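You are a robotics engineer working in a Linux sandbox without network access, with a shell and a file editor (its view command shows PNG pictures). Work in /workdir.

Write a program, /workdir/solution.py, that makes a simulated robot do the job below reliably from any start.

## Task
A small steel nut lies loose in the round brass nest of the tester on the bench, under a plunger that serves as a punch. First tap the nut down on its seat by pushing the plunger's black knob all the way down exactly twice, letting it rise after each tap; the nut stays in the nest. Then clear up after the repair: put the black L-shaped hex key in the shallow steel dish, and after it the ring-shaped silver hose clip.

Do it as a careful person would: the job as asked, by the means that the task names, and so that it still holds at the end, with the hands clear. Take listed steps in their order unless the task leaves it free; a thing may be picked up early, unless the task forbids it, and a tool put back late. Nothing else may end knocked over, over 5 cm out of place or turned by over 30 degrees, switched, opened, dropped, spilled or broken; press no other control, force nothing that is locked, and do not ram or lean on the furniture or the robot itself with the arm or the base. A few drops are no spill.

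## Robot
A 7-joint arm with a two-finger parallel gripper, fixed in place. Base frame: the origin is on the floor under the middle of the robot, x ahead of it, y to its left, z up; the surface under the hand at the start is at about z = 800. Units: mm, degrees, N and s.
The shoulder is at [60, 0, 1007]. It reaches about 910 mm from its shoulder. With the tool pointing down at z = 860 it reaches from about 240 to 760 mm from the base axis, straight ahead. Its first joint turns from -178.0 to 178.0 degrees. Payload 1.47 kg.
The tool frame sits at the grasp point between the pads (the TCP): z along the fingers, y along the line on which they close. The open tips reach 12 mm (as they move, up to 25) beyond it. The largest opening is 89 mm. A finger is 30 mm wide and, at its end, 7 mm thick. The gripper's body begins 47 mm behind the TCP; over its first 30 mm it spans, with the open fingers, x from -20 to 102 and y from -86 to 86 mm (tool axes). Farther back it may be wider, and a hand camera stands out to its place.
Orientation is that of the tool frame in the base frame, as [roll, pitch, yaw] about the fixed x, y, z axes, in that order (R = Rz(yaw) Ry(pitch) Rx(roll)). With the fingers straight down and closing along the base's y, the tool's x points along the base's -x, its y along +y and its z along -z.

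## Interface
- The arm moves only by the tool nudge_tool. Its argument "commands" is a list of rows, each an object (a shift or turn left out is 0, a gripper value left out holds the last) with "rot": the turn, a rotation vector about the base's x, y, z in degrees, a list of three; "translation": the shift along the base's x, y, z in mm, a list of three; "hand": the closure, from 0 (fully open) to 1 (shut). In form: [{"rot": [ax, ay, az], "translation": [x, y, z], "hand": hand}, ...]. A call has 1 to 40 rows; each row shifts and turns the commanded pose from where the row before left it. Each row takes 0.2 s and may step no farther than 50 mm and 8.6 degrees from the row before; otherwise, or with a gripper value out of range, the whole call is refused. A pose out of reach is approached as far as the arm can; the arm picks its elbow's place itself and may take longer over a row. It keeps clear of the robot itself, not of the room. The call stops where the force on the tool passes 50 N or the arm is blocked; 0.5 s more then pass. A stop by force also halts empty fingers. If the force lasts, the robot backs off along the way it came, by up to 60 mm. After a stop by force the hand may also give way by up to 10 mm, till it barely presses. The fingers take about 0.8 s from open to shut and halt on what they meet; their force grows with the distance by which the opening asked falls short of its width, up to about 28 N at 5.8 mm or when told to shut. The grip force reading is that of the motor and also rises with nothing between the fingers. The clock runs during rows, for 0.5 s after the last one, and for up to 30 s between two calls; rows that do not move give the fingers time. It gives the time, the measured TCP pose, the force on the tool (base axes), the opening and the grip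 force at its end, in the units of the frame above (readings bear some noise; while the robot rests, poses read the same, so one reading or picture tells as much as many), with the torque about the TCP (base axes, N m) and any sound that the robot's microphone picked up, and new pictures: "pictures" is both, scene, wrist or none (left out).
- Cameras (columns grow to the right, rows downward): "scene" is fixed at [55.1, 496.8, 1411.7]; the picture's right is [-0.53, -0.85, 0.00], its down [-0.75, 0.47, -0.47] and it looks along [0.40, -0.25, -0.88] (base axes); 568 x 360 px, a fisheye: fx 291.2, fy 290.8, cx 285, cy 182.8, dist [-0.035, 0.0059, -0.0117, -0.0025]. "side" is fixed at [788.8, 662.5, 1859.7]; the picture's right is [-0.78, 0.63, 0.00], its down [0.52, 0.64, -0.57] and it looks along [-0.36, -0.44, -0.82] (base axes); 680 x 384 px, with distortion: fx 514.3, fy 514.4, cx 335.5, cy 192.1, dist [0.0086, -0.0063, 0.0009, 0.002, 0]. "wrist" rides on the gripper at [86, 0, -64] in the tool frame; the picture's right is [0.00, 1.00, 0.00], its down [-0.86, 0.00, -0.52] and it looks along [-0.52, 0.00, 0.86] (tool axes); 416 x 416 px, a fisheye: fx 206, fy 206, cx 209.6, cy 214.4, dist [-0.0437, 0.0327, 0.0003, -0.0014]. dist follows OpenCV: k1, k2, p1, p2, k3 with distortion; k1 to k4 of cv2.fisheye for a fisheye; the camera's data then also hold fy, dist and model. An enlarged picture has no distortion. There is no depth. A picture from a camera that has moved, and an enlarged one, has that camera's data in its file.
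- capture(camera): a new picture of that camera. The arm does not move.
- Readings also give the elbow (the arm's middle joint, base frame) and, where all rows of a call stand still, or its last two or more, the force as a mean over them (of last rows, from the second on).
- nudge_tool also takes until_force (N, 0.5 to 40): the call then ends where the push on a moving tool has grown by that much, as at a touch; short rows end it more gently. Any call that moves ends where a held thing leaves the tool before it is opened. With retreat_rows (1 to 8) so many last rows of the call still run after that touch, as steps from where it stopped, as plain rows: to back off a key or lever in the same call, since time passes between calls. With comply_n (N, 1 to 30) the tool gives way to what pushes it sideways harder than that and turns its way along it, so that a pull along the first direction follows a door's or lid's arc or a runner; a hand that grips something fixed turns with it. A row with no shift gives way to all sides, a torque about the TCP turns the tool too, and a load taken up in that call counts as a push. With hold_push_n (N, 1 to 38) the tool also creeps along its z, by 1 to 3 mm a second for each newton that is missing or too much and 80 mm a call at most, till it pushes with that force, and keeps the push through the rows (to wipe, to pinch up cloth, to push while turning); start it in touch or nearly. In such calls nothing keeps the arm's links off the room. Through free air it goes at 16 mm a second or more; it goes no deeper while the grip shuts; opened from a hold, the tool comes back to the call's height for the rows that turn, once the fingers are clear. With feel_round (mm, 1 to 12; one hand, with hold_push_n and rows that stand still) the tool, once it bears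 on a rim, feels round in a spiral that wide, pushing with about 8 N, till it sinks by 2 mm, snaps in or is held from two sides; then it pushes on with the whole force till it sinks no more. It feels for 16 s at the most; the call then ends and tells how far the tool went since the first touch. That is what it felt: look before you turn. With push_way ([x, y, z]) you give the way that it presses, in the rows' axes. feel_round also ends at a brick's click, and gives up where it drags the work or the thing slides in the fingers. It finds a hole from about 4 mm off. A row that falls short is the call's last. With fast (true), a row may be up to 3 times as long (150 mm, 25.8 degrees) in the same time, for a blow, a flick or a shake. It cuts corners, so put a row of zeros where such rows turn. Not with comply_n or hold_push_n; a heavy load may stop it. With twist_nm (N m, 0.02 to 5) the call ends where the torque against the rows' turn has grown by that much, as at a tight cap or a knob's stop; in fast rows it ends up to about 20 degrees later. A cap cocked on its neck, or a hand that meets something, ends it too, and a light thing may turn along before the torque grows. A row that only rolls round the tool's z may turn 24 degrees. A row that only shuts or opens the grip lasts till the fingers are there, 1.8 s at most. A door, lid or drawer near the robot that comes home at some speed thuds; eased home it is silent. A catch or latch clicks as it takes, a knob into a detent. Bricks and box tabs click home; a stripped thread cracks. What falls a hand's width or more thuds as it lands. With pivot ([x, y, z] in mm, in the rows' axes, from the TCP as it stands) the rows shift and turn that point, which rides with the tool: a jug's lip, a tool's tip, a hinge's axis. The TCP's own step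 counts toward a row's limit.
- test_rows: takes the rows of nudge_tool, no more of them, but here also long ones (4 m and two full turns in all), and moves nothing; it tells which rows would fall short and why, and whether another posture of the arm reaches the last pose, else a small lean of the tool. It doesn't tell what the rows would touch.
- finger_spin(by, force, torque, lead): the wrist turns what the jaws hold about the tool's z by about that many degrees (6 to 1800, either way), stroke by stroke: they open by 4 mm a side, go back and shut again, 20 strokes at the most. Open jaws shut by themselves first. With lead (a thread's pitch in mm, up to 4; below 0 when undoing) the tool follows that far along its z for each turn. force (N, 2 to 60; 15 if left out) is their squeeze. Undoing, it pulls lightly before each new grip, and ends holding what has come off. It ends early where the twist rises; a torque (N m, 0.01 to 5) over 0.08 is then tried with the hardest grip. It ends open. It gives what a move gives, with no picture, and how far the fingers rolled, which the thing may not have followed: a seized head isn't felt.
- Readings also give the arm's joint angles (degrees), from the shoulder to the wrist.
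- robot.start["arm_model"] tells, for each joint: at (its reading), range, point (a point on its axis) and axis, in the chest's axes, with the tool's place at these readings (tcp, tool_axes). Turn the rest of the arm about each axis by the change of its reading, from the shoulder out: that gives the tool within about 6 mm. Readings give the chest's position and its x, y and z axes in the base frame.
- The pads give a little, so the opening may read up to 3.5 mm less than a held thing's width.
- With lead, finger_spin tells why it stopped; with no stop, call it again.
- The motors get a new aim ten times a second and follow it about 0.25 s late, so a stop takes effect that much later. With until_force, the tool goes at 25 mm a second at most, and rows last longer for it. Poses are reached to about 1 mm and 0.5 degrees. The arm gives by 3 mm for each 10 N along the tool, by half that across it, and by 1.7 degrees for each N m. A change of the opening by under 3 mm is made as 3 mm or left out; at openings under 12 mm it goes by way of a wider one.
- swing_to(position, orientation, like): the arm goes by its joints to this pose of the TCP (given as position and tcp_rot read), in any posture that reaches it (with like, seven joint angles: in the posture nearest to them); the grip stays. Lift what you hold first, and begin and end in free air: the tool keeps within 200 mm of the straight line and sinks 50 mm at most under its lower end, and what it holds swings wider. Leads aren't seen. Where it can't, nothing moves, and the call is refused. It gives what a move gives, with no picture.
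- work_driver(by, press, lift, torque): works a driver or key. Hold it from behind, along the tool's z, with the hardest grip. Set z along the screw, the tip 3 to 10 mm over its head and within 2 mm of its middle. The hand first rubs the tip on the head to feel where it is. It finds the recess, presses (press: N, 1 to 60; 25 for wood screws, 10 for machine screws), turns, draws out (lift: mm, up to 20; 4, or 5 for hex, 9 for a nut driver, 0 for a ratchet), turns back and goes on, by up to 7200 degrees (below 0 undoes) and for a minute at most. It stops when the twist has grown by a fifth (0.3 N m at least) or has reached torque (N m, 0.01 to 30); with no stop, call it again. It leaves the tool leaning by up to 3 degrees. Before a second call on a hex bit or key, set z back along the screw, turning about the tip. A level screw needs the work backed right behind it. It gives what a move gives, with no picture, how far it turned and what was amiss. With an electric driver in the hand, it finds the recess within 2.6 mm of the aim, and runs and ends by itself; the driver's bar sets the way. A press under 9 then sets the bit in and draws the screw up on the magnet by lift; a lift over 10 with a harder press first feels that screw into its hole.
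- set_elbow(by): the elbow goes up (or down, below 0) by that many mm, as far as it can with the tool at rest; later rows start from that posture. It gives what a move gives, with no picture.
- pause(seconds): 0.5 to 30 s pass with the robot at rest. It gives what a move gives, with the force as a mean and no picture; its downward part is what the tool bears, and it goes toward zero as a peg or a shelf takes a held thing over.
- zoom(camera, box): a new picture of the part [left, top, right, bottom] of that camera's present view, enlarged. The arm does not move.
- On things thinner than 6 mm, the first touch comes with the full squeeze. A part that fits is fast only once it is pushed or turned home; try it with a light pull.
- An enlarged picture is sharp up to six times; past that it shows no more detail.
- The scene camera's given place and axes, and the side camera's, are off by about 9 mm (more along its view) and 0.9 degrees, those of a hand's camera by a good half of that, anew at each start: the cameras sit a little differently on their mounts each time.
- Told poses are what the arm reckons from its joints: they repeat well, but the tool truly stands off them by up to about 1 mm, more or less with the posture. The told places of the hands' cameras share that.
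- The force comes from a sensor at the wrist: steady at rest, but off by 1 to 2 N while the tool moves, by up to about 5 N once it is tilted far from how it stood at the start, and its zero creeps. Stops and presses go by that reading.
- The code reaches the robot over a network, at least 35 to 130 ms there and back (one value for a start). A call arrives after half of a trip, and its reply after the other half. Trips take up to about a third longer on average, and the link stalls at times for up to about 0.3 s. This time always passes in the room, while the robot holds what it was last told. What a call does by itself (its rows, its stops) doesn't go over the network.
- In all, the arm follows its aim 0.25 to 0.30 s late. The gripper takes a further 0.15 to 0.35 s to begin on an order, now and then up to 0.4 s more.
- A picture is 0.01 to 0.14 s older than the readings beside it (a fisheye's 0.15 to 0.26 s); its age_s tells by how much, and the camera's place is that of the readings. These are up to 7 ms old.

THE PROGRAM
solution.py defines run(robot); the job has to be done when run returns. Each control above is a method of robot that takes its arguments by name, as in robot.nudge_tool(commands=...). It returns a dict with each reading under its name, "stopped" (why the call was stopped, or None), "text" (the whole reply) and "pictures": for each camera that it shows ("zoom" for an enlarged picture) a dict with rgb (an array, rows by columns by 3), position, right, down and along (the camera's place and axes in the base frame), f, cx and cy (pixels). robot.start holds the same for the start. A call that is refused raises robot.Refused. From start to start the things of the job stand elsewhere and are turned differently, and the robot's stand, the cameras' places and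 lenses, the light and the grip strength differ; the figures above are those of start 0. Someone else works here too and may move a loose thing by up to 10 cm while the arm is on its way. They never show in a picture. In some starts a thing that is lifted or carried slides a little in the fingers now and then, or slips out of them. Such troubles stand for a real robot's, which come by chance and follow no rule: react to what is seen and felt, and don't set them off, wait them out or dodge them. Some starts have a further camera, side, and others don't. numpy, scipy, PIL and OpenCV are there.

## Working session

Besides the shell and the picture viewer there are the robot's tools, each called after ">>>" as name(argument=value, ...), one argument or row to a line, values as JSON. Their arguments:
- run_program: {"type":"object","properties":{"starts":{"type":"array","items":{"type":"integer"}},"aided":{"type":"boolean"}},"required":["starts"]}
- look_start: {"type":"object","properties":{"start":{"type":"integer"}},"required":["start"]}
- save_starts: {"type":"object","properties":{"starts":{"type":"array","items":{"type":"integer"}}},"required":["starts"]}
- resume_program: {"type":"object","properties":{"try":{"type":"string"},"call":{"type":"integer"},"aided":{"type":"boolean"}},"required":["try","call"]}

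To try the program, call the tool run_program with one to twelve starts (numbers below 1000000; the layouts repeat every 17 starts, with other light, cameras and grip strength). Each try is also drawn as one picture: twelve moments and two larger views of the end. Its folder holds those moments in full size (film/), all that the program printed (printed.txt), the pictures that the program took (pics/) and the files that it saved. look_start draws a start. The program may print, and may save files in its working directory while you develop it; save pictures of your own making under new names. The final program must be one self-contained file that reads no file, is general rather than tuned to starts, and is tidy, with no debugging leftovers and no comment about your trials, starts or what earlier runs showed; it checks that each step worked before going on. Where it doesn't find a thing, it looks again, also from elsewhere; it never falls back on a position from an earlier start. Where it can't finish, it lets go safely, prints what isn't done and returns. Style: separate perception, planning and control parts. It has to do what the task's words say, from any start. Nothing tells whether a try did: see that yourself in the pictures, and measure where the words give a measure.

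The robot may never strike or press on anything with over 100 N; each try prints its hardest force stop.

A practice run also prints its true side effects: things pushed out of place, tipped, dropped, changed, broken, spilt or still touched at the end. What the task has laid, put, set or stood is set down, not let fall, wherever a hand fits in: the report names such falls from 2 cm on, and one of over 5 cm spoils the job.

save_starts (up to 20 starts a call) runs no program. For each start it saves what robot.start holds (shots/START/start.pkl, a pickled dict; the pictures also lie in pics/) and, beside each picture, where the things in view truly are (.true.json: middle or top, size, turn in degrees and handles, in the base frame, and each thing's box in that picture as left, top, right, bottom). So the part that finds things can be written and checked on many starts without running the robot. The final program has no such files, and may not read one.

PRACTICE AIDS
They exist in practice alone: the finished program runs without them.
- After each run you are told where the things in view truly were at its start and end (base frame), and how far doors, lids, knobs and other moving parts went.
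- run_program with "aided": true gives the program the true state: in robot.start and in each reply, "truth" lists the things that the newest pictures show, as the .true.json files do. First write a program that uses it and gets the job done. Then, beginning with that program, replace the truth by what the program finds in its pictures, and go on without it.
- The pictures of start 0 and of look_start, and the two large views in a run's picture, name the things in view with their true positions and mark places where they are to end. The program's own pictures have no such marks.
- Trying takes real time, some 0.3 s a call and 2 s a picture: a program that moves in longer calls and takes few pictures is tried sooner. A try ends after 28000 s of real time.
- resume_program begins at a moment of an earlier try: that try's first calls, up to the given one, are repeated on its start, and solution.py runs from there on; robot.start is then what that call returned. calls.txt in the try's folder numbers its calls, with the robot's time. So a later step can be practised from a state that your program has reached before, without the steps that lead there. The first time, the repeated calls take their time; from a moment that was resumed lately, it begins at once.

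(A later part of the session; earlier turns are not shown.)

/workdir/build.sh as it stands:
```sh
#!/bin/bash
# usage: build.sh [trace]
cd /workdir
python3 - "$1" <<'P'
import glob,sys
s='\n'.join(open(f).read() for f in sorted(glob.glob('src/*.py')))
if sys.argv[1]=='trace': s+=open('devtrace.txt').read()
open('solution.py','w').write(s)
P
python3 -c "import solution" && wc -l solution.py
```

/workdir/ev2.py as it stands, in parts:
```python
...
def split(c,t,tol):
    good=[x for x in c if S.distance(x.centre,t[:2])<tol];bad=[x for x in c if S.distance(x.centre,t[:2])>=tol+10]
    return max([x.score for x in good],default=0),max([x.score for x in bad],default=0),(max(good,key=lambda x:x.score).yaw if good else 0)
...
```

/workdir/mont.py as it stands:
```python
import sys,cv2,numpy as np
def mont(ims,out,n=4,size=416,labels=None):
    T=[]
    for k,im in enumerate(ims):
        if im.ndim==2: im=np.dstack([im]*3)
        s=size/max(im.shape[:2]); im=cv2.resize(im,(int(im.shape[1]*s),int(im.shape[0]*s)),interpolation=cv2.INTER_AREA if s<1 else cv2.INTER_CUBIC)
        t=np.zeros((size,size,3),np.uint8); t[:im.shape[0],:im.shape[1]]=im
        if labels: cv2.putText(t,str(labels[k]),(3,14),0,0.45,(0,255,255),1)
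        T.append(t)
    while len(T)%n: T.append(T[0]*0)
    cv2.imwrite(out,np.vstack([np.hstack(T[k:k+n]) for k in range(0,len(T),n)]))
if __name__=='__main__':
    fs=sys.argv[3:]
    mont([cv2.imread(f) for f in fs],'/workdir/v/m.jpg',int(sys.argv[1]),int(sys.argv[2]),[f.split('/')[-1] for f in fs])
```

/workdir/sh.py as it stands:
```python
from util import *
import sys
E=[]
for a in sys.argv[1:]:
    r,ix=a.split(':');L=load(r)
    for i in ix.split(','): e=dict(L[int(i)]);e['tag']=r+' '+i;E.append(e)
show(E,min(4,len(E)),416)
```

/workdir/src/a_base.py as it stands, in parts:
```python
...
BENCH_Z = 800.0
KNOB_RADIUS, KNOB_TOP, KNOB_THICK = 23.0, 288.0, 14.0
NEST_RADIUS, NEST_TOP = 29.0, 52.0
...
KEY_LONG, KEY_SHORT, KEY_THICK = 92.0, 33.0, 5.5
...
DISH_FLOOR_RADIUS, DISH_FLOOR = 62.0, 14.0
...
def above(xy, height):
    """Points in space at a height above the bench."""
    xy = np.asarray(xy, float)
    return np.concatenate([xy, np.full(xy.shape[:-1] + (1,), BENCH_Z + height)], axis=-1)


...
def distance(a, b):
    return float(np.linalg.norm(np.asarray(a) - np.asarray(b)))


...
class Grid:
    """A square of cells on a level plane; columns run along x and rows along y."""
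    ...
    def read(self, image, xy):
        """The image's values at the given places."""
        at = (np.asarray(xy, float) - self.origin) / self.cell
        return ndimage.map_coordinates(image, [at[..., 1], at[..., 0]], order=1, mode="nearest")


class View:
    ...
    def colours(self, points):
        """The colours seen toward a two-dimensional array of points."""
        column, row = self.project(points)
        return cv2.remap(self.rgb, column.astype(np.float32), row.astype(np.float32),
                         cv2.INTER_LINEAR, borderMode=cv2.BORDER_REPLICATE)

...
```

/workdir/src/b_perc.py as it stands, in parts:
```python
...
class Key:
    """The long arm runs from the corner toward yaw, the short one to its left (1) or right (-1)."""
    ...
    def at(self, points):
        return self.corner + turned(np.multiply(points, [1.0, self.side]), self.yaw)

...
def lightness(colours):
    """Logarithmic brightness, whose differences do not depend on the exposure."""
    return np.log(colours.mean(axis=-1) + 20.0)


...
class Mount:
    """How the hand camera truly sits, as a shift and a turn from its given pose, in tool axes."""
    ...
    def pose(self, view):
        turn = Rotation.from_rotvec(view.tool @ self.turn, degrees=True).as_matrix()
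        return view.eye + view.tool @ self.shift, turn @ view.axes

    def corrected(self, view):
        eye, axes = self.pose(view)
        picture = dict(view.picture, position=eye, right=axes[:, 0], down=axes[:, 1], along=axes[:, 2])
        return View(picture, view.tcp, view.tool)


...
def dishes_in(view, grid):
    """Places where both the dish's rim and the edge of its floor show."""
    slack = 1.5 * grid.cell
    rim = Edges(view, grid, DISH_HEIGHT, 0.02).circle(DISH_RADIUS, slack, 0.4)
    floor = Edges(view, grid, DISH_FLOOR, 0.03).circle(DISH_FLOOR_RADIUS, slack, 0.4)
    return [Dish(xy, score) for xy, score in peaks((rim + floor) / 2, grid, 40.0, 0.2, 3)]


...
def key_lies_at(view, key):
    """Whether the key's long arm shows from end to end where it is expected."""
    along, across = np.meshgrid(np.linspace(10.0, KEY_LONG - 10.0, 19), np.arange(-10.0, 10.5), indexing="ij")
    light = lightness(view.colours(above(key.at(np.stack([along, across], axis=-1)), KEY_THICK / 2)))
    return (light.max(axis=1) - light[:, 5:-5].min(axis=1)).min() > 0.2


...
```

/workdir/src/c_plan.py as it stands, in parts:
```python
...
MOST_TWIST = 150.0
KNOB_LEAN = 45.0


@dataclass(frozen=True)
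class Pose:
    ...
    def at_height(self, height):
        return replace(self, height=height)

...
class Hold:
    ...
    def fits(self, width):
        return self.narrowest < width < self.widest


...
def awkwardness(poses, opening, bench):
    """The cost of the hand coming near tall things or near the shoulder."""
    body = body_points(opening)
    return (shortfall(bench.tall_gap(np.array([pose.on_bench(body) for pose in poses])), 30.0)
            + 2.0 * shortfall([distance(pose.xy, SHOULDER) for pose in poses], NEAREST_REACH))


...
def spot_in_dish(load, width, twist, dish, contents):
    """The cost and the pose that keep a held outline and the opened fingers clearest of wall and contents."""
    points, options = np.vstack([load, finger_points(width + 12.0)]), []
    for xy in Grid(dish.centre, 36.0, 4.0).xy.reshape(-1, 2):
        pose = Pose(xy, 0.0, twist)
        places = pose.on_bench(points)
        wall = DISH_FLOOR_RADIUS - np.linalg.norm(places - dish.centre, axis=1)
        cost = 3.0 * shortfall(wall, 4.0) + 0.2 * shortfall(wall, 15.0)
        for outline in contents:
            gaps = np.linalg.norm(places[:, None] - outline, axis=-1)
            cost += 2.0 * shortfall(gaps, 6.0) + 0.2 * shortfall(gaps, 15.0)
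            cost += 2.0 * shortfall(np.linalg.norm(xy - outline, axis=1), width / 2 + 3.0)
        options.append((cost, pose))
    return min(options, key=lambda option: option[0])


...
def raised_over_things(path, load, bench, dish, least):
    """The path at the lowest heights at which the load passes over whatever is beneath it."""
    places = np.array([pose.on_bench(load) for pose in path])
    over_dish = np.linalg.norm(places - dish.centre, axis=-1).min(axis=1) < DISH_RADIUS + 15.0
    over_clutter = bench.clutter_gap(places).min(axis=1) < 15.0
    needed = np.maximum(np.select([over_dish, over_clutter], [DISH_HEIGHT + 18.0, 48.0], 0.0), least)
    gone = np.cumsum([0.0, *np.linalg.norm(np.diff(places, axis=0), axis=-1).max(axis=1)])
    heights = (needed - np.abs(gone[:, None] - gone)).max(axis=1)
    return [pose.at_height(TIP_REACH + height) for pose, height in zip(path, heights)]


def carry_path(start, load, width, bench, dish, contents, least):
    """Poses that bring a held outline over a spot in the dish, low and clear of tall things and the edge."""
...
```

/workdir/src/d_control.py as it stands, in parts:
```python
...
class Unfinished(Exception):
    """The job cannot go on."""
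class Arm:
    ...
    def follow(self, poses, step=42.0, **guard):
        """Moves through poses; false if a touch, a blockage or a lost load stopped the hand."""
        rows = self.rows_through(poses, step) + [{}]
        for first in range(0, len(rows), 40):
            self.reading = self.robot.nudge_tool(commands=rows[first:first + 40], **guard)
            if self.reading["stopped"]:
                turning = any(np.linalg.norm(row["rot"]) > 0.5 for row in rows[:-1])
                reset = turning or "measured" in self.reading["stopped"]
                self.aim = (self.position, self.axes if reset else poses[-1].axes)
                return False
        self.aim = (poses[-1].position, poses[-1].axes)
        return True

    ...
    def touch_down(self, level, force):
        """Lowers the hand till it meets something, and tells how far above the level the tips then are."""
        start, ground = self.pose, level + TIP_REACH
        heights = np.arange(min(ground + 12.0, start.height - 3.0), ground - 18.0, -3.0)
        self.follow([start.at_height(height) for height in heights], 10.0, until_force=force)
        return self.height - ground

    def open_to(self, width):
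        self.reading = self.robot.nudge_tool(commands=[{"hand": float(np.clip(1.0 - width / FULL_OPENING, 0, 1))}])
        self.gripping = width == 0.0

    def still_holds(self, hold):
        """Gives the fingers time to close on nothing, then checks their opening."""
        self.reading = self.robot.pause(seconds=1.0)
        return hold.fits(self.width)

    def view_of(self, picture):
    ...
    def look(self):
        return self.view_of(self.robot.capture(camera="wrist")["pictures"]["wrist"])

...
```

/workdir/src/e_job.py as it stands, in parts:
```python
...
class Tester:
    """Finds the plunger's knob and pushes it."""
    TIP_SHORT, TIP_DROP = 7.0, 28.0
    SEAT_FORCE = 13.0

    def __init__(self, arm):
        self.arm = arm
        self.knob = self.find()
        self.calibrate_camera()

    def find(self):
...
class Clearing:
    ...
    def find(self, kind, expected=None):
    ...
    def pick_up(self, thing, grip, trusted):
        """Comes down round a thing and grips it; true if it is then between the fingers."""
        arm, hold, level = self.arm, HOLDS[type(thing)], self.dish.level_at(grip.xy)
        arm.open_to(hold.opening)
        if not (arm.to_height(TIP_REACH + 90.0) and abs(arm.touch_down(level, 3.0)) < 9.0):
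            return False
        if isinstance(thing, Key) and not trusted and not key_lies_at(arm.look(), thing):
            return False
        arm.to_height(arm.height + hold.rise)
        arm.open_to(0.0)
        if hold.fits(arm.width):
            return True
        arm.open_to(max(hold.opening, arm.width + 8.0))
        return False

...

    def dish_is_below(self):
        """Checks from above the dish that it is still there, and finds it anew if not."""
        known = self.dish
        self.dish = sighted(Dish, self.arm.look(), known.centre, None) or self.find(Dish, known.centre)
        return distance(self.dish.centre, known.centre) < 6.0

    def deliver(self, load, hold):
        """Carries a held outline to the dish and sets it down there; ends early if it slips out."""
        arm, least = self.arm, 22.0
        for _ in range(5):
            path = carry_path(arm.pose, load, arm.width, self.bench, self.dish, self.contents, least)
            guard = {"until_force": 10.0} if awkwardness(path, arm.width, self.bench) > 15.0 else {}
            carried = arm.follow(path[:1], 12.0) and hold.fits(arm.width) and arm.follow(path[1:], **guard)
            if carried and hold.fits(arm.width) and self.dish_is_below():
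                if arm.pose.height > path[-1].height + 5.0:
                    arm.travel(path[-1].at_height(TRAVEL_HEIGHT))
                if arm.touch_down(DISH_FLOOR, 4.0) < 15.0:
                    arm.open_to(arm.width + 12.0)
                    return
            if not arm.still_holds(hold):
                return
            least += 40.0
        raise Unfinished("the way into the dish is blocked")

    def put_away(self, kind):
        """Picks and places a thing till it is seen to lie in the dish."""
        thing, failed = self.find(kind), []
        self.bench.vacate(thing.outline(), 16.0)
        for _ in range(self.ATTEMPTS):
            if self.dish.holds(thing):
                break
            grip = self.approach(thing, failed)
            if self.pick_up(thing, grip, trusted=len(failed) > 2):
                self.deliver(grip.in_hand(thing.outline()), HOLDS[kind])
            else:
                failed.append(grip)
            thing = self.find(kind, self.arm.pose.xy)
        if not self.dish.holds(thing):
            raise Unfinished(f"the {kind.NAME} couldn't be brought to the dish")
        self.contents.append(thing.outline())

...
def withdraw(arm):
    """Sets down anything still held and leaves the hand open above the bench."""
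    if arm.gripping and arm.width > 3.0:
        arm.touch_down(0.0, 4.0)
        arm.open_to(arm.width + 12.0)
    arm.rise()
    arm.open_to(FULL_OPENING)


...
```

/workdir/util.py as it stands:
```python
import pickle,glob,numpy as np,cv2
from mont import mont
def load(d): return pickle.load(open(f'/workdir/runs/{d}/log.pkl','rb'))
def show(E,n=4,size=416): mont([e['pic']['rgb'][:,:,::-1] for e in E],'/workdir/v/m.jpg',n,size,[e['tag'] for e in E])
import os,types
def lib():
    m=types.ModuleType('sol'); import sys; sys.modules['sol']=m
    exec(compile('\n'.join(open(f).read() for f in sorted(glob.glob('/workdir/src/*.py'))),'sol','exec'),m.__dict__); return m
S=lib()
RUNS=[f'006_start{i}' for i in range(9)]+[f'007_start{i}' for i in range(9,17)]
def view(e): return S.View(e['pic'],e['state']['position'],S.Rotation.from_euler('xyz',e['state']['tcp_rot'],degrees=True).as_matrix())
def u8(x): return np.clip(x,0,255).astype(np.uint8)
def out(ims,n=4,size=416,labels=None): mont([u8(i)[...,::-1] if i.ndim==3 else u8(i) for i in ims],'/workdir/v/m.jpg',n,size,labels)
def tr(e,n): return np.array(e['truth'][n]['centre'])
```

```bash
cd /workdir && cat > ev5.py <<'E'
from util import *
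from sol import *
np.set_printoptions(precision=2,suppress=True,linewidth=200)
L=load('008_start17');m=Mount([1,-3.3,5.2],[.1,.3,1.1])
for i,key in((17,Key(np.array([380,301.3]),352.95,-1)),(19,Key(np.array([379.5,301.5]),353.14,-1))):
    v=m.corrected(view(L[i]))
    along, across = np.meshgrid(np.linspace(10.0, KEY_LONG - 10.0, 19), np.arange(-10.0, 10.5), indexing="ij")
    light = lightness(v.colours(above(key.at(np.stack([along, across], axis=-1)), KEY_THICK / 2)))
    print(light.max(axis=1) - light[:, 5:-5].min(axis=1))
for e in L:
    v=view(e);print(v.tool.T@(v.eye-v.tcp),e['pic'].get('age_s'),end='; ')
E
python3 ev5.py; cut -c1-230 runs/008_start17/trace.txt | sed -n '151,200p'; grep -m1 -o "the commanded pose now lies.*" runs/008_start17/trace.txt;  grep -rh -m1 -o "the commanded pose now lies.*" runs/00[3-5]*/printed.txt | head -2 | cut -c1-200
```

```text
[1.05 0.99 0.89 0.81 0.73 0.81 0.83 0.85 0.95 0.96 1.   1.08 1.07 1.05 1.07 1.07 1.09 1.15 0.08]
[1.5  1.42 1.23 1.2  1.09 0.97 0.89 0.63 0.83 0.87 0.88 0.99 0.97 1.   0.99 0.97 1.06 1.08 0.63]
[ 86.61  -0.14 -64.21] 0.166; [ 86.26  -0.54 -64.72] 0.156; [ 86.08  -0.6  -64.71] 0.159; [ 86.59  -0.3  -64.11] 0.17; [ 85.86  -0.5  -64.22] 0.174; [ 86.28   0.22 -64.26] 0.174; [ 86.79  -0.09 -64.41] 0.168; [ 86.75  -0.04 -64.33] 0.171; [ 86.25  -0.31 -64.26] 0.167; [ 86.12  -0.24 -64.26] 0.161; [ 86.36  -0.37 -64.55] 0.165; [ 86.46  -0.3  -65.  ] 0.153; [ 86.96  -0.21 -64.45] 0.168; [ 86.71   0.07 -64.9 ] 0.18; [ 86.8    0.37 -64.7 ] 0.175; [ 86.79  -0.25 -64.65] 0.156; [ 86.94  -0.42 -64.45] 0.157; [ 85.76   0.41 -64.7 ] 0.158; [ 87.08  -0.2  -64.8 ] 0.175; [ 86.03   0.28 -64.95] 0.157; [ 86.18   0.39 -64.5 ] 0.158; [ 86.85   0.08 -64.5 ] 0.167; [ 86.78  -0.42 -64.55] 0.173; [ 86.92  -0.46 -64.8 ] 0.164; [ 86.59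  -0.4  -64.7 ] 0.159; [ 86.99  -0.06 -64.75] 0.155; [ 87.03  -0.32 -64.6 ] 0.155; [ 86.9    0.13 -64.4 ] 0.175; 102 nudge 9  t 174.8 [ 469.6  159.5 1075.7] [-180.    0.  -10.] F [ 0.   0.4 -0.1] w 0.0 [  9  -8  12 108   2  80  30] 
103 nudge 5  t 176.3 [ 409.3  136.2 1075. ] [180.   0.  21.] F [ 0.  -0.1 -0.2] w 0.0 [ 12 -20   8 119   3  81  -2] 
104 zoom pic 24
* sighted Clip [469.9 159.9] -> Clip([474.8 162.7],175.00,0.84)
105 nudge 5  t 178.2 [ 475.   163.4 1075.5] [180.   0.  -5.] F [0.1 0.  0.1] w 0.0 [  9  -6  12 106   1  80  26] 
106 set_e 0  t 179.0 [ 474.8  163.2 1075.5] [180.   0.  -5.] F [ 0.1  0.  -0.1] w 0.0 [  9  -6  12 106   1  80  25] 
107 test_rows ['stopped', 'text', 'every row is in reach', 'pictures'] every row is in reach
* reaches [Pose([474.8 162.7],238.57,-26.42,0.00),Pose([474.8 162.7],129.29,-26.42,0.00),Pose([474.8 -> True
* approach Clip([474.8 162.7],175.00,0.84) [] -> Pose([474.8 162.7],275.00,-26.42,0.00)
108 nudge 1  t 180.7 [ 474.9  163.  1075. ] [180.   0.  -5.] F [-0.1 -0.1  0. ] w 63.6 [  9  -6  12 106   1  80  25] 
109 nudge 5  t 182.2 [474.7 163.6 914.8] [180.   0.  -5.] F [0.4 0.  0.1] w 63.6 [  9  -1  12 127   0  54  26] 
110 nudge 18 3.0 t 187.4 [474.6 162.5 820.3] [180.   0.  -5.] F [-0.1 -0.3  0.5] w 63.6 [ 10   9  12 133  -3  38  29] STOP stopped in row 15: the force on the tool changed by as much as was asked; the commanded pose now lies on th
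* touch_down 0.00 3.00 -> -4.70
111 nudge 2  t 188.4 [474.7 162.9 824.5] [180.   0.  -5.] F [ 0.  -0.2 -0.1] w 63.6 [ 10   9  12 133  -3  39  29] 
112 nudge 1  t 190.3 [474.7 162.8 824.4] [180.   0.  -5.] F [-0.1 -0.1 -0.1] w 42.0 [ 10   9  12 133  -3  39  29] 
* pick_up Clip([474.8 162.7],175.00,0.84) Pose([474.8 162.7],275.00,-26.42,0.00) -> True
* carry_path Pose([474.6 162.5],24.30,-26.40,0.00) arr 42.00 -> [Pose([474.6 162.5],47.00,-26.40,0.00),Pose([338.6 247.5],47.00,-20.37,0.00),Pose([217.7 323.1],85.00,-15.00,0.00),18]
113 nudge 3  t 192.6 [475. 163. 847.] [180.   0.  -5.] F [ 0.2  0.  -0.4] w 42.0 [  9   6  12 132  -2  43  28] 
114 nudge 18  t 196.8 [217.7 322.6 884.9] [-180.    0.   49.] F [ 0.4 -0.2 -0.4] w 42.0 [ 34 -17  30 146  11  49   6] 
115 capture pic 25
* sighted Dish [233.7 343.1] -> Dish([235.2 341.6],0.73)
* dish_is_below  -> True
116 nudge 14 4.0 t 200.1 [218.1 323.1 838.5] [-180.    0.   49.] F [ 0.2 -0.1  0.1] w 42.0 [ 33 -10  32 150   8  39   9] STOP stopped in row 10: the force on the tool changed by as much as was asked; the commanded pose now lies on
* touch_down 14.00 4.00 -> -0.50
117 nudge 1  t 201.3 [218.1 323.1 838.5] [-180.    0.   49.] F [ 0.3 -0.2 -0.3] w 54.0 [ 33 -10  32 150   8  39   9] 
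118 nudge 9  t 203.7 [ 218.1  322.5 1075.1] [-180.    0.   49.] F [-0.1  0.1 -0.5] w 54.0 [ 34 -26  24 122  10  82   5] 
119 nudge 3  t 204.8 [ 189.6  263.8 1074.6] [-180.    0.   64.] F [ 0.1 -0.1 -0.4] w 54.0 [ 39 -38  17 131  11  86 -12] 
120 zoom pic 26
* sighted Dish [218.1 323.1] -> Dish([234.6 341.1],0.73)
* sighted Clip [218.1 323.1] -> Clip([214.3 320.8],50.00,0.65)
121 nudge 2  t 206.3 [ 205.1  282.9 1074.6] [-180.    0.   63.] F [-0.1 -0.1 -0.4] w 54.0 [ 38 -33  18 128  10  84 -11] 
122 zoom pic 27
* sighted Dish [234.6 341.1] -> Dish([234.6 341.1],0.75)
* sighted Key [234.6 341.1] -> Key([222.  372.4],304.85,1,0.85)
123 nudge 1  t 209.2 [ 204.9  282.7 1074.4] [-180.    0.   63.] F [ 0.  -0.2 -0.4] w 88.8 [ 38 -34  18 128  10  84 -11] 
the commanded pose now lies on the r
the commanded pose now lies on the row's line, as far along as the [25.2, 22.5, 0.3, 94.5, 0.2, 16.7, -0.6] []
the commanded pose now lies on the row's line, as far along as the [2.7, 6.6, -29.4, 116.5, 9.9, 12.4, -6.8] []
```

```bash
cd /workdir && python3 - <<'E'
def sub(f,*pairs):
    s=open(f).read()
    for a,b in pairs:
        assert a in s,a
        s=s.replace(a,b)
    open(f,'w').write(s)
sub('src/a_base.py',("= 23.0, 288.0, 14.0","= 23.8, 286.0, 10.0"))
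sub('src/b_perc.py',("    return (light.max(axis=1) - light[:, 5:-5].min(axis=1)).min() > 0.2\n",'''    return np.sum(light.max(axis=1) - light[:, 5:-5].min(axis=1) < 0.25) <= 2


def dish_stands_at(view, dish):
    """Whether the dish shows where it is expected, even if partly hidden."""
    return any(other.score > 0.35 and distance(other.centre, dish.centre) < 9.0
               for other in dishes_in(view, Grid(dish.centre, 130.0, 2.0))[:1])
'''))
sub('src/d_control.py',("+ [{}]\n","+ [{}, {}]\n"),("for row in rows[:-1])","for row in rows if row)"))
sub('src/c_plan.py',("DISH_HEIGHT + 18.0","DISH_HEIGHT + 16.0"))
s=open('src/e_job.py').read()
s=s.replace("7.0, 28.0","7.0, 30.0")
i=s.index('    def dish_is_below');j=s.index('    def put_away')
s=s[:i]+'''    def carry(self, path, hold):
        """Lifts the held thing and follows a path; true if it is still held at the end."""
        arm = self.arm
        guard = {"until_force": 10.0} if awkwardness(path, arm.width, self.bench) > 15.0 else {}
        lifted = arm.follow(path[:1], 12.0) and hold.fits(arm.width)
        return lifted and arm.follow(path[1:], **guard) and hold.fits(arm.width)

    def deliver(self, load, hold):
        """Carries a held outline to the dish and sets it down there, or back where it lay if the dish is gone."""
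        arm = self.arm
        for least in (22.0, 60.0, 100.0):
            path = carry_path(arm.pose, load, arm.width, self.bench, self.dish, self.contents, least)
            if self.carry(path, hold):
                if not dish_stands_at(arm.look(), self.dish):
                    if self.carry([pose.at_height(path[-1].height) for pose in path[::-1]], hold):
                        arm.touch_down(0.0, 4.0)
                    arm.let_go()
                    self.dish = self.find(Dish, self.dish.centre)
                    return
                if arm.touch_down(DISH_FLOOR, 4.0) < 15.0:
                    arm.let_go()
                    return
            if not arm.still_holds(hold):
                return
        raise Unfinished("the way into the dish is blocked")

'''+s[j:]
s=s.replace('''                    if self.carry([pose.at_height(path[-1].height) for pose in path[::-1]], hold):
                        arm.touch_down(0.0, 4.0)
                    arm.let_go()
''','''                    self.carry([pose.at_height(path[-1].height) for pose in path[::-1]], hold)
                    arm.set_down()
''')
s=s.replace('''    if arm.gripping and arm.width > 3.0:
        arm.touch_down(0.0, 4.0)
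        arm.open_to(arm.width + 12.0)
''','''    arm.set_down()
''').replace("arm.still_holds(hold)","arm.holds_something()")
open('src/e_job.py','w').write(s)
sub('src/d_control.py',('''    def still_holds(self, hold):
        """Gives the fingers time to close on nothing, then checks their opening."""
        self.reading = self.robot.pause(seconds=1.0)
        return hold.fits(self.width)
''','''    def holds_something(self):
        """Whether something keeps the fingers apart after they have had the time to shut."""
        self.reading = self.robot.pause(seconds=1.0)
        return self.gripping and self.width > 3.0

    def let_go(self):
        self.open_to(self.width + RELEASE_GAP)

    def set_down(self):
        """Lowers whatever is held on to what is beneath it and lets go."""
        if self.holds_something():
            self.touch_down(0.0, 4.0)
            self.let_go()
'''))
sub('src/c_plan.py',("width + 12.0","width + RELEASE_GAP"),("KNOB_LEAN = 45.0\n","KNOB_LEAN = 45.0\nRELEASE_GAP = 12.0\n"))
sub('devtrace.txt',("still_holds","holds_something"),(" dish_is_below"," carry"),("key_lies_at ","key_lies_at dish_stands_at "),("[:110]","[:60]"))
E
./build.sh trace
```

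```text
1163 solution.py
```

>>> run_program(
  starts=[18,19,21,23,24,26,27,29,30],
)

```text
start 18: the program ran to its end; ended at 249 s after 138 calls; force stops 0; side effects: none; picture: runs/009_start18/film.png
truly, at the start (base frame, mm): tester plunger middle [657.0, 389.0, 1006.0], slid to -0.0 (shut 0.0, open 62.0); hex key middle [339.0, 199.0, 802.0], turned 71.0 degrees; steel parts dish middle [188.0, 348.0, 821.0], turned 28.0 degrees; hose clip middle [564.0, 90.0, 806.0], turned 103.0 degrees
truly, at the end (base frame, mm): tester plunger middle [657.0, 389.0, 1006.0], slid to -0.0 (shut 0.0, open 62.0); hex key middle [186.0, 348.0, 816.0], turned 129.0 degrees; steel parts dish middle [188.0, 348.0, 821.0], turned 28.0 degrees; hose clip middle [175.0, 339.0, 820.0], turned 134.0 degrees; sponge middle [481.0, 410.0, 816.0]
truly, parts that move: tester plunger slides from 0 (shut) to 62 (open) mm: -0 at the start, -0 to 62 on the way, -0 at the end; tester reset button slides from 0 (shut) to 4 (open) mm: -0 at the start, -0 to -0 on the way, -0 at the end; tester power switch turns from 0 (shut) to 90 (open) degrees: 0 at the start, 0 to 0 on the way, 0 at the end; tester air valve turns from 0 (shut) to 90 (open) degrees: 0 at the start, 0 to 0 on the way, 0 at the end
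Done: the nut is tapped twice, and the hex key and the hose clip lie in the dish.

start 19: the program ran to its end; ended at 223 s after 126 calls; force stops 0; side effects: none; picture: runs/009_start19/film.png
truly, at the start (base frame, mm): tester plunger middle [622.0, 354.0, 1006.0], slid to -0.0 (shut 0.0, open 62.0); hex key middle [368.0, 93.0, 802.0], turned 157.0 degrees; steel parts dish middle [207.0, 332.0, 821.0], turned 169.0 degrees; hose clip middle [429.0, -29.0, 806.0], turned 71.0 degrees
truly, at the end (base frame, mm): tester plunger middle [622.0, 354.0, 1006.0], slid to -0.0 (shut 0.0, open 62.0); hex key middle [204.0, 333.0, 816.0], turned 109.0 degrees; steel parts dish middle [207.0, 332.0, 821.0], turned 169.0 degrees; hose clip middle [192.0, 325.0, 820.0], turned 131.0 degrees; sponge middle [445.0, 375.0, 816.0]; moulded cap middle [527.0, 244.0, 811.0], turned -45.0 degrees
truly, parts that move: tester plunger slides from 0 (shut) to 62 (open) mm: -0 at the start, -0 to 62 on the way, -0 at the end; tester reset button slides from 0 (shut) to 4 (open) mm: -0 at the start, -0 to -0 on the way, -0 at the end; tester power switch turns from 0 (shut) to 90 (open) degrees: 0 at the start, 0 to 0 on the way, 0 at the end; tester air valve turns from 0 (shut) to 90 (open) degrees: 0 at the start, 0 to 0 on the way, 0 at the end
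Done: the nut is tapped twice, and the hex key and the hose clip lie in the dish.

start 21: the program ran to its end; ended at 168 s after 94 calls; force stops 0; side effects: none; picture: runs/009_start21/film.png
truly, at the start (base frame, mm): tester plunger middle [640.0, -290.0, 1006.0], slid to -0.0 (shut 0.0, open 62.0); hex key middle [254.0, -348.0, 802.0], turned -171.0 degrees; steel parts dish middle [266.0, 132.0, 821.0], turned 74.0 degrees; hose clip middle [298.0, -147.0, 806.0], turned 44.0 degrees
truly, at the end (base frame, mm): tester plunger middle [640.0, -290.0, 1006.0], slid to -0.0 (shut 0.0, open 62.0); hex key middle [269.0, 131.0, 816.0], turned -16.0 degrees; steel parts dish middle [266.0, 132.0, 821.0], turned 74.0 degrees; hose clip middle [269.0, 157.0, 820.0], turned 45.0 degrees
truly, parts that move: tester plunger slides from 0 (shut) to 62 (open) mm: -0 at the start, -0 to 62 on the way, -0 at the end; tester reset button slides from 0 (shut) to 4 (open) mm: -0 at the start, -0 to -0 on the way, -0 at the end; tester power switch turns from 0 (shut) to 90 (open) degrees: 0 at the start, 0 to 0 on the way, 0 at the end; tester air valve turns from 0 (shut) to 90 (open) degrees: 0 at the start, 0 to 0 on the way, 0 at the end; kitchen scale tare button slides from 0 (shut) to 2 (open) mm: -0 at the start, -0 to -0 on the way, -0 at the end
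Done: the nut is tapped twice, and the hex key and the hose clip lie in the dish.

start 23: the program ran to its end; ended at 159 s after 95 calls; force stops 0; side effects: none; picture: runs/009_start23/film.png
truly, at the start (base frame, mm): tester plunger middle [657.0, 318.0, 1006.0], slid to -0.0 (shut 0.0, open 62.0); hex key middle [433.0, 159.0, 802.0], turned -68.0 degrees; steel parts dish middle [261.0, 295.0, 821.0], turned -59.0 degrees; hose clip middle [429.0, 1.0, 806.0], turned -88.0 degrees
truly, at the end (base frame, mm): tester plunger middle [657.0, 318.0, 1006.0], slid to -0.0 (shut 0.0, open 62.0); hex key middle [263.0, 296.0, 816.0], turned -35.0 degrees; steel parts dish middle [261.0, 295.0, 821.0], turned -59.0 degrees; hose clip middle [264.0, 300.0, 823.0], turned -97.0 degrees; sponge middle [481.0, 340.0, 816.0]; moulded cap middle [562.0, 209.0, 811.0], turned -45.0 degrees
truly, parts that move: tester plunger slides from 0 (shut) to 62 (open) mm: -0 at the start, -0 to 62 on the way, -0 at the end; tester reset button slides from 0 (shut) to 4 (open) mm: -0 at the start, -0 to -0 on the way, -0 at the end; tester power switch turns from 0 (shut) to 90 (open) degrees: 0 at the start, 0 to 0 on the way, 0 at the end; tester air valve turns from 0 (shut) to 90 (open) degrees: 0 at the start, 0 to 0 on the way, 0 at the end; kitchen scale tare button slides from 0 (shut) to 2 (open) mm: -0 at the start, -0 to -0 on the way, -0 at the end
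Done: the nut is tapped twice, and the hex key and the hose clip lie in the dish.

start 24: the program ran to its end; ended at 732 s after 406 calls; force stops 0; side effects: none; picture: runs/009_start24/film.png
truly, at the start (base frame, mm): tester plunger middle [640.0, -290.0, 1006.0], slid to -0.0 (shut 0.0, open 62.0); hex key middle [437.0, -212.0, 802.0], turned -91.0 degrees; steel parts dish middle [300.0, 128.0, 821.0], turned -33.0 degrees; hose clip middle [225.0, -91.0, 806.0], turned -160.0 degrees
truly, at the end (base frame, mm): tester plunger middle [640.0, -290.0, 1006.0], slid to -0.0 (shut 0.0, open 62.0); hex key middle [303.0, 128.0, 816.0], turned -80.0 degrees; steel parts dish middle [300.0, 128.0, 821.0], turned -33.0 degrees; hose clip middle [316.0, 135.0, 820.0], turned -88.0 degrees
truly, parts that move: tester plunger slides from 0 (shut) to 62 (open) mm: -0 at the start, -0 to 62 on the way, -0 at the end; tester reset button slides from 0 (shut) to 4 (open) mm: -0 at the start, -0 to -0 on the way, -0 at the end; tester power switch turns from 0 (shut) to 90 (open) degrees: 0 at the start, 0 to 0 on the way, 0 at the end; tester air valve turns from 0 (shut) to 90 (open) degrees: 0 at the start, 0 to 0 on the way, 0 at the end
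Done: the nut is tapped twice, and the hex key and the hose clip lie in the dish.

start 26: the program ran to its end; ended at 472 s after 265 calls; force stops 0; side effects: none; picture: runs/009_start26/film.png
truly, at the start (base frame, mm): tester plunger middle [657.0, 318.0, 1006.0], slid to -0.0 (shut 0.0, open 62.0); hex key middle [489.0, 97.0, 802.0], turned 53.0 degrees; steel parts dish middle [172.0, 311.0, 821.0], turned -165.0 degrees; hose clip middle [372.0, 197.0, 806.0], turned -158.0 degrees
truly, at the end (base frame, mm): tester plunger middle [657.0, 318.0, 1006.0], slid to -0.0 (shut 0.0, open 62.0); hex key middle [178.0, 318.0, 816.0], turned 162.0 degrees; steel parts dish middle [172.0, 311.0, 821.0], turned -165.0 degrees; hose clip middle [184.0, 338.0, 820.0], turned -175.0 degrees; sponge middle [481.0, 340.0, 816.0]
truly, parts that move: tester plunger slides from 0 (shut) to 62 (open) mm: -0 at the start, -0 to 62 on the way, -0 at the end; tester reset button slides from 0 (shut) to 4 (open) mm: -0 at the start, -0 to -0 on the way, -0 at the end; tester power switch turns from 0 (shut) to 90 (open) degrees: 0 at the start, 0 to 0 on the way, 0 at the end; tester air valve turns from 0 (shut) to 90 (open) degrees: 0 at the start, 0 to 0 on the way, 0 at the end
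Done: the nut is tapped twice, and the hex key and the hose clip lie in the dish.

start 27: the program ran to its end; ended at 310 s after 177 calls; force stops 0; side effects: none; picture: runs/009_start27/film.png
truly, at the start (base frame, mm): tester plunger middle [657.0, 318.0, 1006.0], slid to -0.0 (shut 0.0, open 62.0); hex key middle [482.0, 127.0, 802.0], turned -7.0 degrees; steel parts dish middle [100.0, 372.0, 821.0], turned -115.0 degrees; hose clip middle [366.0, 74.0, 806.0], turned 35.0 degrees
truly, at the end (base frame, mm): tester plunger middle [657.0, 318.0, 1006.0], slid to -0.0 (shut 0.0, open 62.0); hex key middle [135.0, 350.0, 819.0], turned -31.0 degrees; steel parts dish middle [100.0, 372.0, 821.0], turned -115.0 degrees; hose clip middle [366.0, 74.0, 806.0], turned 35.0 degrees
truly, parts that move: tester plunger slides from 0 (shut) to 62 (open) mm: -0 at the start, -0 to 62 on the way, -0 at the end; tester reset button slides from 0 (shut) to 4 (open) mm: -0 at the start, -0 to -0 on the way, -0 at the end; tester power switch turns from 0 (shut) to 90 (open) degrees: 0 at the start, 0 to 0 on the way, 0 at the end; tester air valve turns from 0 (shut) to 90 (open) degrees: 0 at the start, 0 to 0 on the way, 0 at the end
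Not done: the hex key in the dish, the hose clip in the dish (the hex key wasn't found).

start 29: the program ran to its end; ended at 175 s after 94 calls; force stops 0; side effects: none; picture: runs/009_start29/film.png
truly, at the start (base frame, mm): tester plunger middle [657.0, 318.0, 1006.0], slid to -0.0 (shut 0.0, open 62.0); hex key middle [454.0, 106.0, 802.0], turned -100.0 degrees; steel parts dish middle [167.0, 397.0, 821.0], turned 139.0 degrees; hose clip middle [442.0, 238.0, 806.0], turned 4.0 degrees
truly, at the end (base frame, mm): tester plunger middle [657.0, 318.0, 1006.0], slid to -0.0 (shut 0.0, open 62.0); hex key middle [170.0, 398.0, 816.0], turned 28.0 degrees; steel parts dish middle [167.0, 397.0, 821.0], turned 139.0 degrees; hose clip middle [156.0, 417.0, 820.0], turned 50.0 degrees; sponge middle [481.0, 340.0, 816.0]
truly, parts that move: tester plunger slides from 0 (shut) to 62 (open) mm: -0 at the start, -0 to 62 on the way, -0 at the end; tester reset button slides from 0 (shut) to 4 (open) mm: -0 at the start, -0 to -0 on the way, -0 at the end; tester power switch turns from 0 (shut) to 90 (open) degrees: 0 at the start, 0 to 0 on the way, 0 at the end; tester air valve turns from 0 (shut) to 90 (open) degrees: 0 at the start, 0 to 0 on the way, 0 at the end
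Done: the nut is tapped twice, and the hex key and the hose clip lie in the dish.

start 30: the program ran to its end; ended at 198 s after 106 calls; force stops 0; side effects: none; picture: runs/009_start30/film.png
truly, at the start (base frame, mm): tester plunger middle [657.0, 318.0, 1006.0], slid to -0.0 (shut 0.0, open 62.0); hex key middle [334.0, 100.0, 802.0], turned -82.0 degrees; steel parts dish middle [139.0, 330.0, 821.0], turned 43.0 degrees; hose clip middle [535.0, 103.0, 806.0], turned -135.0 degrees
truly, at the end (base frame, mm): tester plunger middle [657.0, 318.0, 1006.0], slid to -0.0 (shut 0.0, open 62.0); hex key middle [141.0, 329.0, 816.0], turned -13.0 degrees; steel parts dish middle [139.0, 330.0, 821.0], turned 43.0 degrees; hose clip middle [138.0, 353.0, 820.0], turned -122.0 degrees; sponge middle [481.0, 340.0, 816.0]
truly, parts that move: tester plunger slides from 0 (shut) to 62 (open) mm: -0 at the start, -0 to 62 on the way, -0 at the end; tester reset button slides from 0 (shut) to 4 (open) mm: -0 at the start, -0 to -0 on the way, -0 at the end; tester power switch turns from 0 (shut) to 90 (open) degrees: 0 at the start, 0 to 0 on the way, 0 at the end; tester air valve turns from 0 (shut) to 90 (open) degrees: 0 at the start, 0 to 0 on the way, 0 at the end; kitchen scale tare button slides from 0 (shut) to 2 (open) mm: -0 at the start, -0 to -0 on the way, -0 at the end
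Done: the nut is tapped twice, and the hex key and the hose clip lie in the dish.
```

```bash
cd /workdir && cat > sm.py <<'E'
import sys,re,glob
for pat in sys.argv[1:]:
  for d in sorted(glob.glob(f'/workdir/runs/{pat}')):
    o=[];pic='';sc=''
    for l in open(d+'/trace.txt'):
        l=l.strip();r=l.split('->')[-1].strip()
        m=re.match(r'\d+ \w+ pic (\d+)',l)
        if m: pic=m[1]
        elif l.startswith('* fit_mount'): o.append('cal'+re.sub(r'\s+',' ',r[r.index('),')+2:]))
        elif l.startswith('* push') or l.startswith('* has_risen'): o.append(l[2]+r[0])
        elif l.startswith('* sighted'):
            k=l.split()[2][0];s='-' if r=='None' else r.split(',')[-1][2:-1]
            if k!='D' or s<'65': o.append(f'{k}{s}'+(f'#{pic}' if s<'70' else ''))
        elif l.startswith('* key_lies_at') and r=='False': o.append(f'notthere#{pic}')
        elif l.startswith('* dish_stands') and r=='False': o.append(f'NODISH#{pic}')
        elif l.startswith('* reaches') and r=='False': o.append('NOREACH')
        elif l.startswith('* touch_down'): o.append(('v' if l.split()[2]=='0.00' else 'V')+'%d'%round(float(r)))
        elif l.startswith('* pick_up'): o.append('pick'+(w if r=='True' else 'FAIL'))
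        elif 'REFUSED' in l: o.append(l[:100])
        elif 'STOP' in l and 'changed by' not in l:
            z=re.search(r'\[([^\]]*)\]',l)[1].split()
            o.append(('SLIP' if 'held thing' in l else 'STOP:'+l.split('STOP')[1][16:])+f'@{l.split()[0]}z{float(z[2])-825:.0f}')
        m=re.search(r' w ([\d.]+)',l)
        if m: w=m[1]
    print(d.split('/')[-1],' '.join(o))
E
python3 sm.py '009*'
```

```text
009_start18 cal[ 659.3 389.7 1086.2],0.31] pT hT pT hT K91 v1 notthere#17 pickFAIL K94 K91 v1 pick6.4 SLIP@78z22 K92 v1 pick6.4 SLIP@92z22 K89 v1 pick6.4 V1 K90 C82 v-4 pick41.6 V1 C-#29 C67#31 K89
009_start19 cal[ 622.1 352.4 1085.6],0.26] pT hT pT hT K84 v0 pick5.9 V1 K91 C68#20 v-5 pick40.0 SLIP@85z22 C70 v-5 pick42.0 SLIP@99z29 C75 v-5 pick40.0 V-1 C-#24 C64#26 K84
009_start21 cal[ 641.6 -291.4 1085.6],0.35] pT hT pT hT K89 v0 pick6.1 V0 K79 C70 v-4 pick48.7 V0 C61#22 K87
009_start23 cal[ 657.2 318.5 1085.7],0.25] pT hT pT hT K89 v0 pick5.9 V0 K85 C76 v-5 pick41.9 V4 C76 K77
009_start24 cal[ 641.2 -293. 1085.9],0.46] pT hT pT hT K93 v1 pick6.5 V0 K85 C87 v-4 pick41.6 NODISH#21 v0 C-#23 C88 v-4 pick42.1 NODISH#26 v-1 C-#28 C87 v-5 pick41.6 NODISH#31 v-1 C-#33 C87 v-5 pick41.3 NODISH#36 v0 C-#38 C87 v-4 pick41.6 NODISH#41 v0 C-#43 C87 v-5 pick41.3 NODISH#46 v0 C-#48 C89 v-4 pick42.1 NODISH#51 v-1 C-#53 C86 v-4 pick41.6 NODISH#56 v-1 C-#58 C86 v-5 pick41.6 NODISH#61 v0 C-#63 C86 v-4 pick41.6 NODISH#66 v0 C-#68 C85 v-4 pick41.3 NODISH#71 v0 C-#73 C86 v-4 pick41.6 NODISH#76 v-1 C-#78 C84 v-4 pick41.6 NODISH#81 v0 C-#83 C84 v-4 pick41.3 V0 C70 K86
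009_start26 cal[ 656.9 319. 1086. ],0.36] pT hT pT hT K93 v0 pick6.5 SLIP@68z58 K91 V0 notthere#19 pickFAIL K87 V-1 pick6.5 NODISH#22 v13 K80 K94 V0 pick6.5 NODISH#27 v13 K79 K95 V-1 pick6.0 V-1 K94 C80 v-5 pick41.5 NODISH#35 v-1 C-#37 C81 v-5 pick42.0 NODISH#40 v-1 C-#42 C80 v-5 pick41.3 NODISH#45 v-1 C-#47 C81 v-5 pick40.1 NODISH#50 v-1 C-#52 C81 v-5 pick41.3 V-1 C79 K94
009_start27 cal[ 658.9 318.1 1086.1],0.16] pT hT pT hT K93 v0 notthere#17 pickFAIL K94 K94 v0 pick6.4 SLIP@79z22 K93 v0 pick6.4 SLIP@94z22 K94 v0 pick6.0 SLIP@109z22 K94 K93 v0 pick6.4 SLIP@128z35 V21 K-#29 K-#31 K-#32 K63#40 K-#41 K74 K-#43 K-#44 K-#51
009_start29 cal[ 659.2 318.3 1086.2],0.29] pT hT pT hT K92 v0 pick5.9 V0 K94 C73 v-5 pick40.0 V0 C76 K93
009_start30 cal[ 658.4 318.9 1085.7],0.18] pT hT pT hT K92 v0 notthere#17 pickFAIL K95 K92 v0 pick5.9 V0 K94 C84 v-5 pick40.5 V-1 C57#25 K88
```

```bash
cd /workdir && python3 sh.py 009_start24:21 009_start26:18,19,22,35 009_start27:29,40,42 009_start18:29 009_start19:24 009_start21:22 009_start30:25; sed -n '/^125 /,/^140 /p' runs/009_start27/trace.txt | cut -c1-200;  sed -n '/^68 /,/^74 /p' runs/009_start26/trace.txt | cut -c1-200
```

```text
125 nudge 5  t 216.1 [382.6 249.7 846.6] [180.   0. -35.] F [-0.2 -0.2 -0.2] w 6.4 [ 10  -1  28 140   0  41  72] 
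126 nudge 19  t 220.6 [100.8 357.6 883.1] [180.   0. -22.] F [0.  0.  0.6] w 5.3 [ 35 -21  48 146  20  50  89] 
* carry [Pose([383.2 250.3],47.00,-72.89,0.00),Pose([233.9 306.8],64.79,-89.89,0.00),Pose([101.1 3 -> True
127 capture pic 28
* dish_stands_at Dish([101.1 372.9],0.77) -> True
128 nudge 15 4.0 t 222.2 [101.  357.2 860.3] [180.   0. -22.] F [-0.1  0.1  0. ] w 0.0 [ 34 -17  50 148  19  46  90] STOP stopped in row 3: the held thing left the tool; the commande
* touch_down 14.00 4.00 -> 21.30
129 pause 0  t 223.8 [100.9 357.2 860.4] [180.   0. -22.] F [-0.2  0.   0. ] w 0.0 [ 34 -18  50 148  19  45  90] 
* holds_something  -> False
130 nudge 10  t 226.6 [ 101.2  356.7 1074.8] [180.   0. -22.] F [-0.1  0.1 -0.1] w 0.0 [ 35 -30  36 121  18  85  87] 
131 nudge 16  t 230.4 [  93.6  293.1 1075.3] [180.   0.  84.] F [0.  0.1 0. ] w 0.0 [ 64 -37  14 131   8  86 -10] 
132 zoom pic 29
* sighted Dish [101.  357.2] -> Dish([101.  372.2],0.73)
* sighted Key [101.  357.2] -> None
133 capture pic 30
* likely_places Key [_] -> [[347.1 422.3]]
134 nudge 9  t 235.9 [ 310.6  368.2 1075. ] [180.   0.  56.] F [-0.2  0.1 -0.1] w 0.0 [ 48  -6   8 106   1  80  -1] 
135 zoom pic 31
* sighted Key [347.1 422.3] -> None
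136 nudge 13  t 240.3 [ 159.3  328.2 1075.2] [180.  -0. 143.] F [-0.3  0.   0. ] w 0.0 [ 66 -27   6 125   3  82 -73] 
137 zoom pic 32
* sighted Dish [101.  357.2] -> Dish([ 99.5 372.2],0.76)
* sighted Key [101.  357.2] -> None
138 capture pic 33
* likely_places Key [_] -> []
139 nudge 26  t 248.8 [ 342.6 -254.2 1209.2] [180.   0. -42.] F [ 0.  -0.1  0. ] w 0.0 [  4 -16 -35  89 -10 104   9] 
140 capture pic 34
68 nudge 28  t 107.5 [181.4 323.3 883.3] [-179.   -0.  -51.] F [-0.1  0.2 -0.3] w 0.0 [ 37 -21  32 149  14  49 109] STOP stopped in row 27: the held thing left the tool; the command
* carry [Pose([499.9  91.7],47.00,-138.82,0.00),Pose([360.4 236.1],73.00,-129.41,0.00),Pose([179.9 -> False
69 pause 0  t 109.0 [181.4 323.3 883.3] [-180.   -0.  -51.] F [-0.1 -0.1 -0.1] w 0.0 [ 37 -21  32 149  14  49 109] 
* holds_something  -> False
70 nudge 9  t 111.4 [ 181.4  323.2 1075.4] [-180.    0.  -51.] F [-0.3  0.  -0.1] w 0.0 [ 36 -30  25 124  13  83 108] 
71 nudge 18  t 115.6 [ 159.1  262.5 1075.3] [-180.   -0.   69.] F [ 0.   0.  -0.2] w 0.0 [ 66 -39   2 133   2  86  -2] 
72 zoom pic 18
* sighted Dish [181.4 323.3] -> Dish([170.9 311.3],0.71)
* sighted Key [181.4 323.3] -> Key([158.1 293.8],340.45,1,0.91)
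73 nudge 14  t 120.6 [ 180.6  285.9 1075.1] [180.   0. -20.] F [-0.1 -0.1 -0.4] w 0.0 [ 43 -35  17 129  10  85  76] 
74 set_e 0  t 121.8 [ 180.5  285.9 1075. ] [180.   0. -19.] F [ 0.   0.  -0.1] w 0.0 [ 62 -33   4 129   2  84  84] 
```

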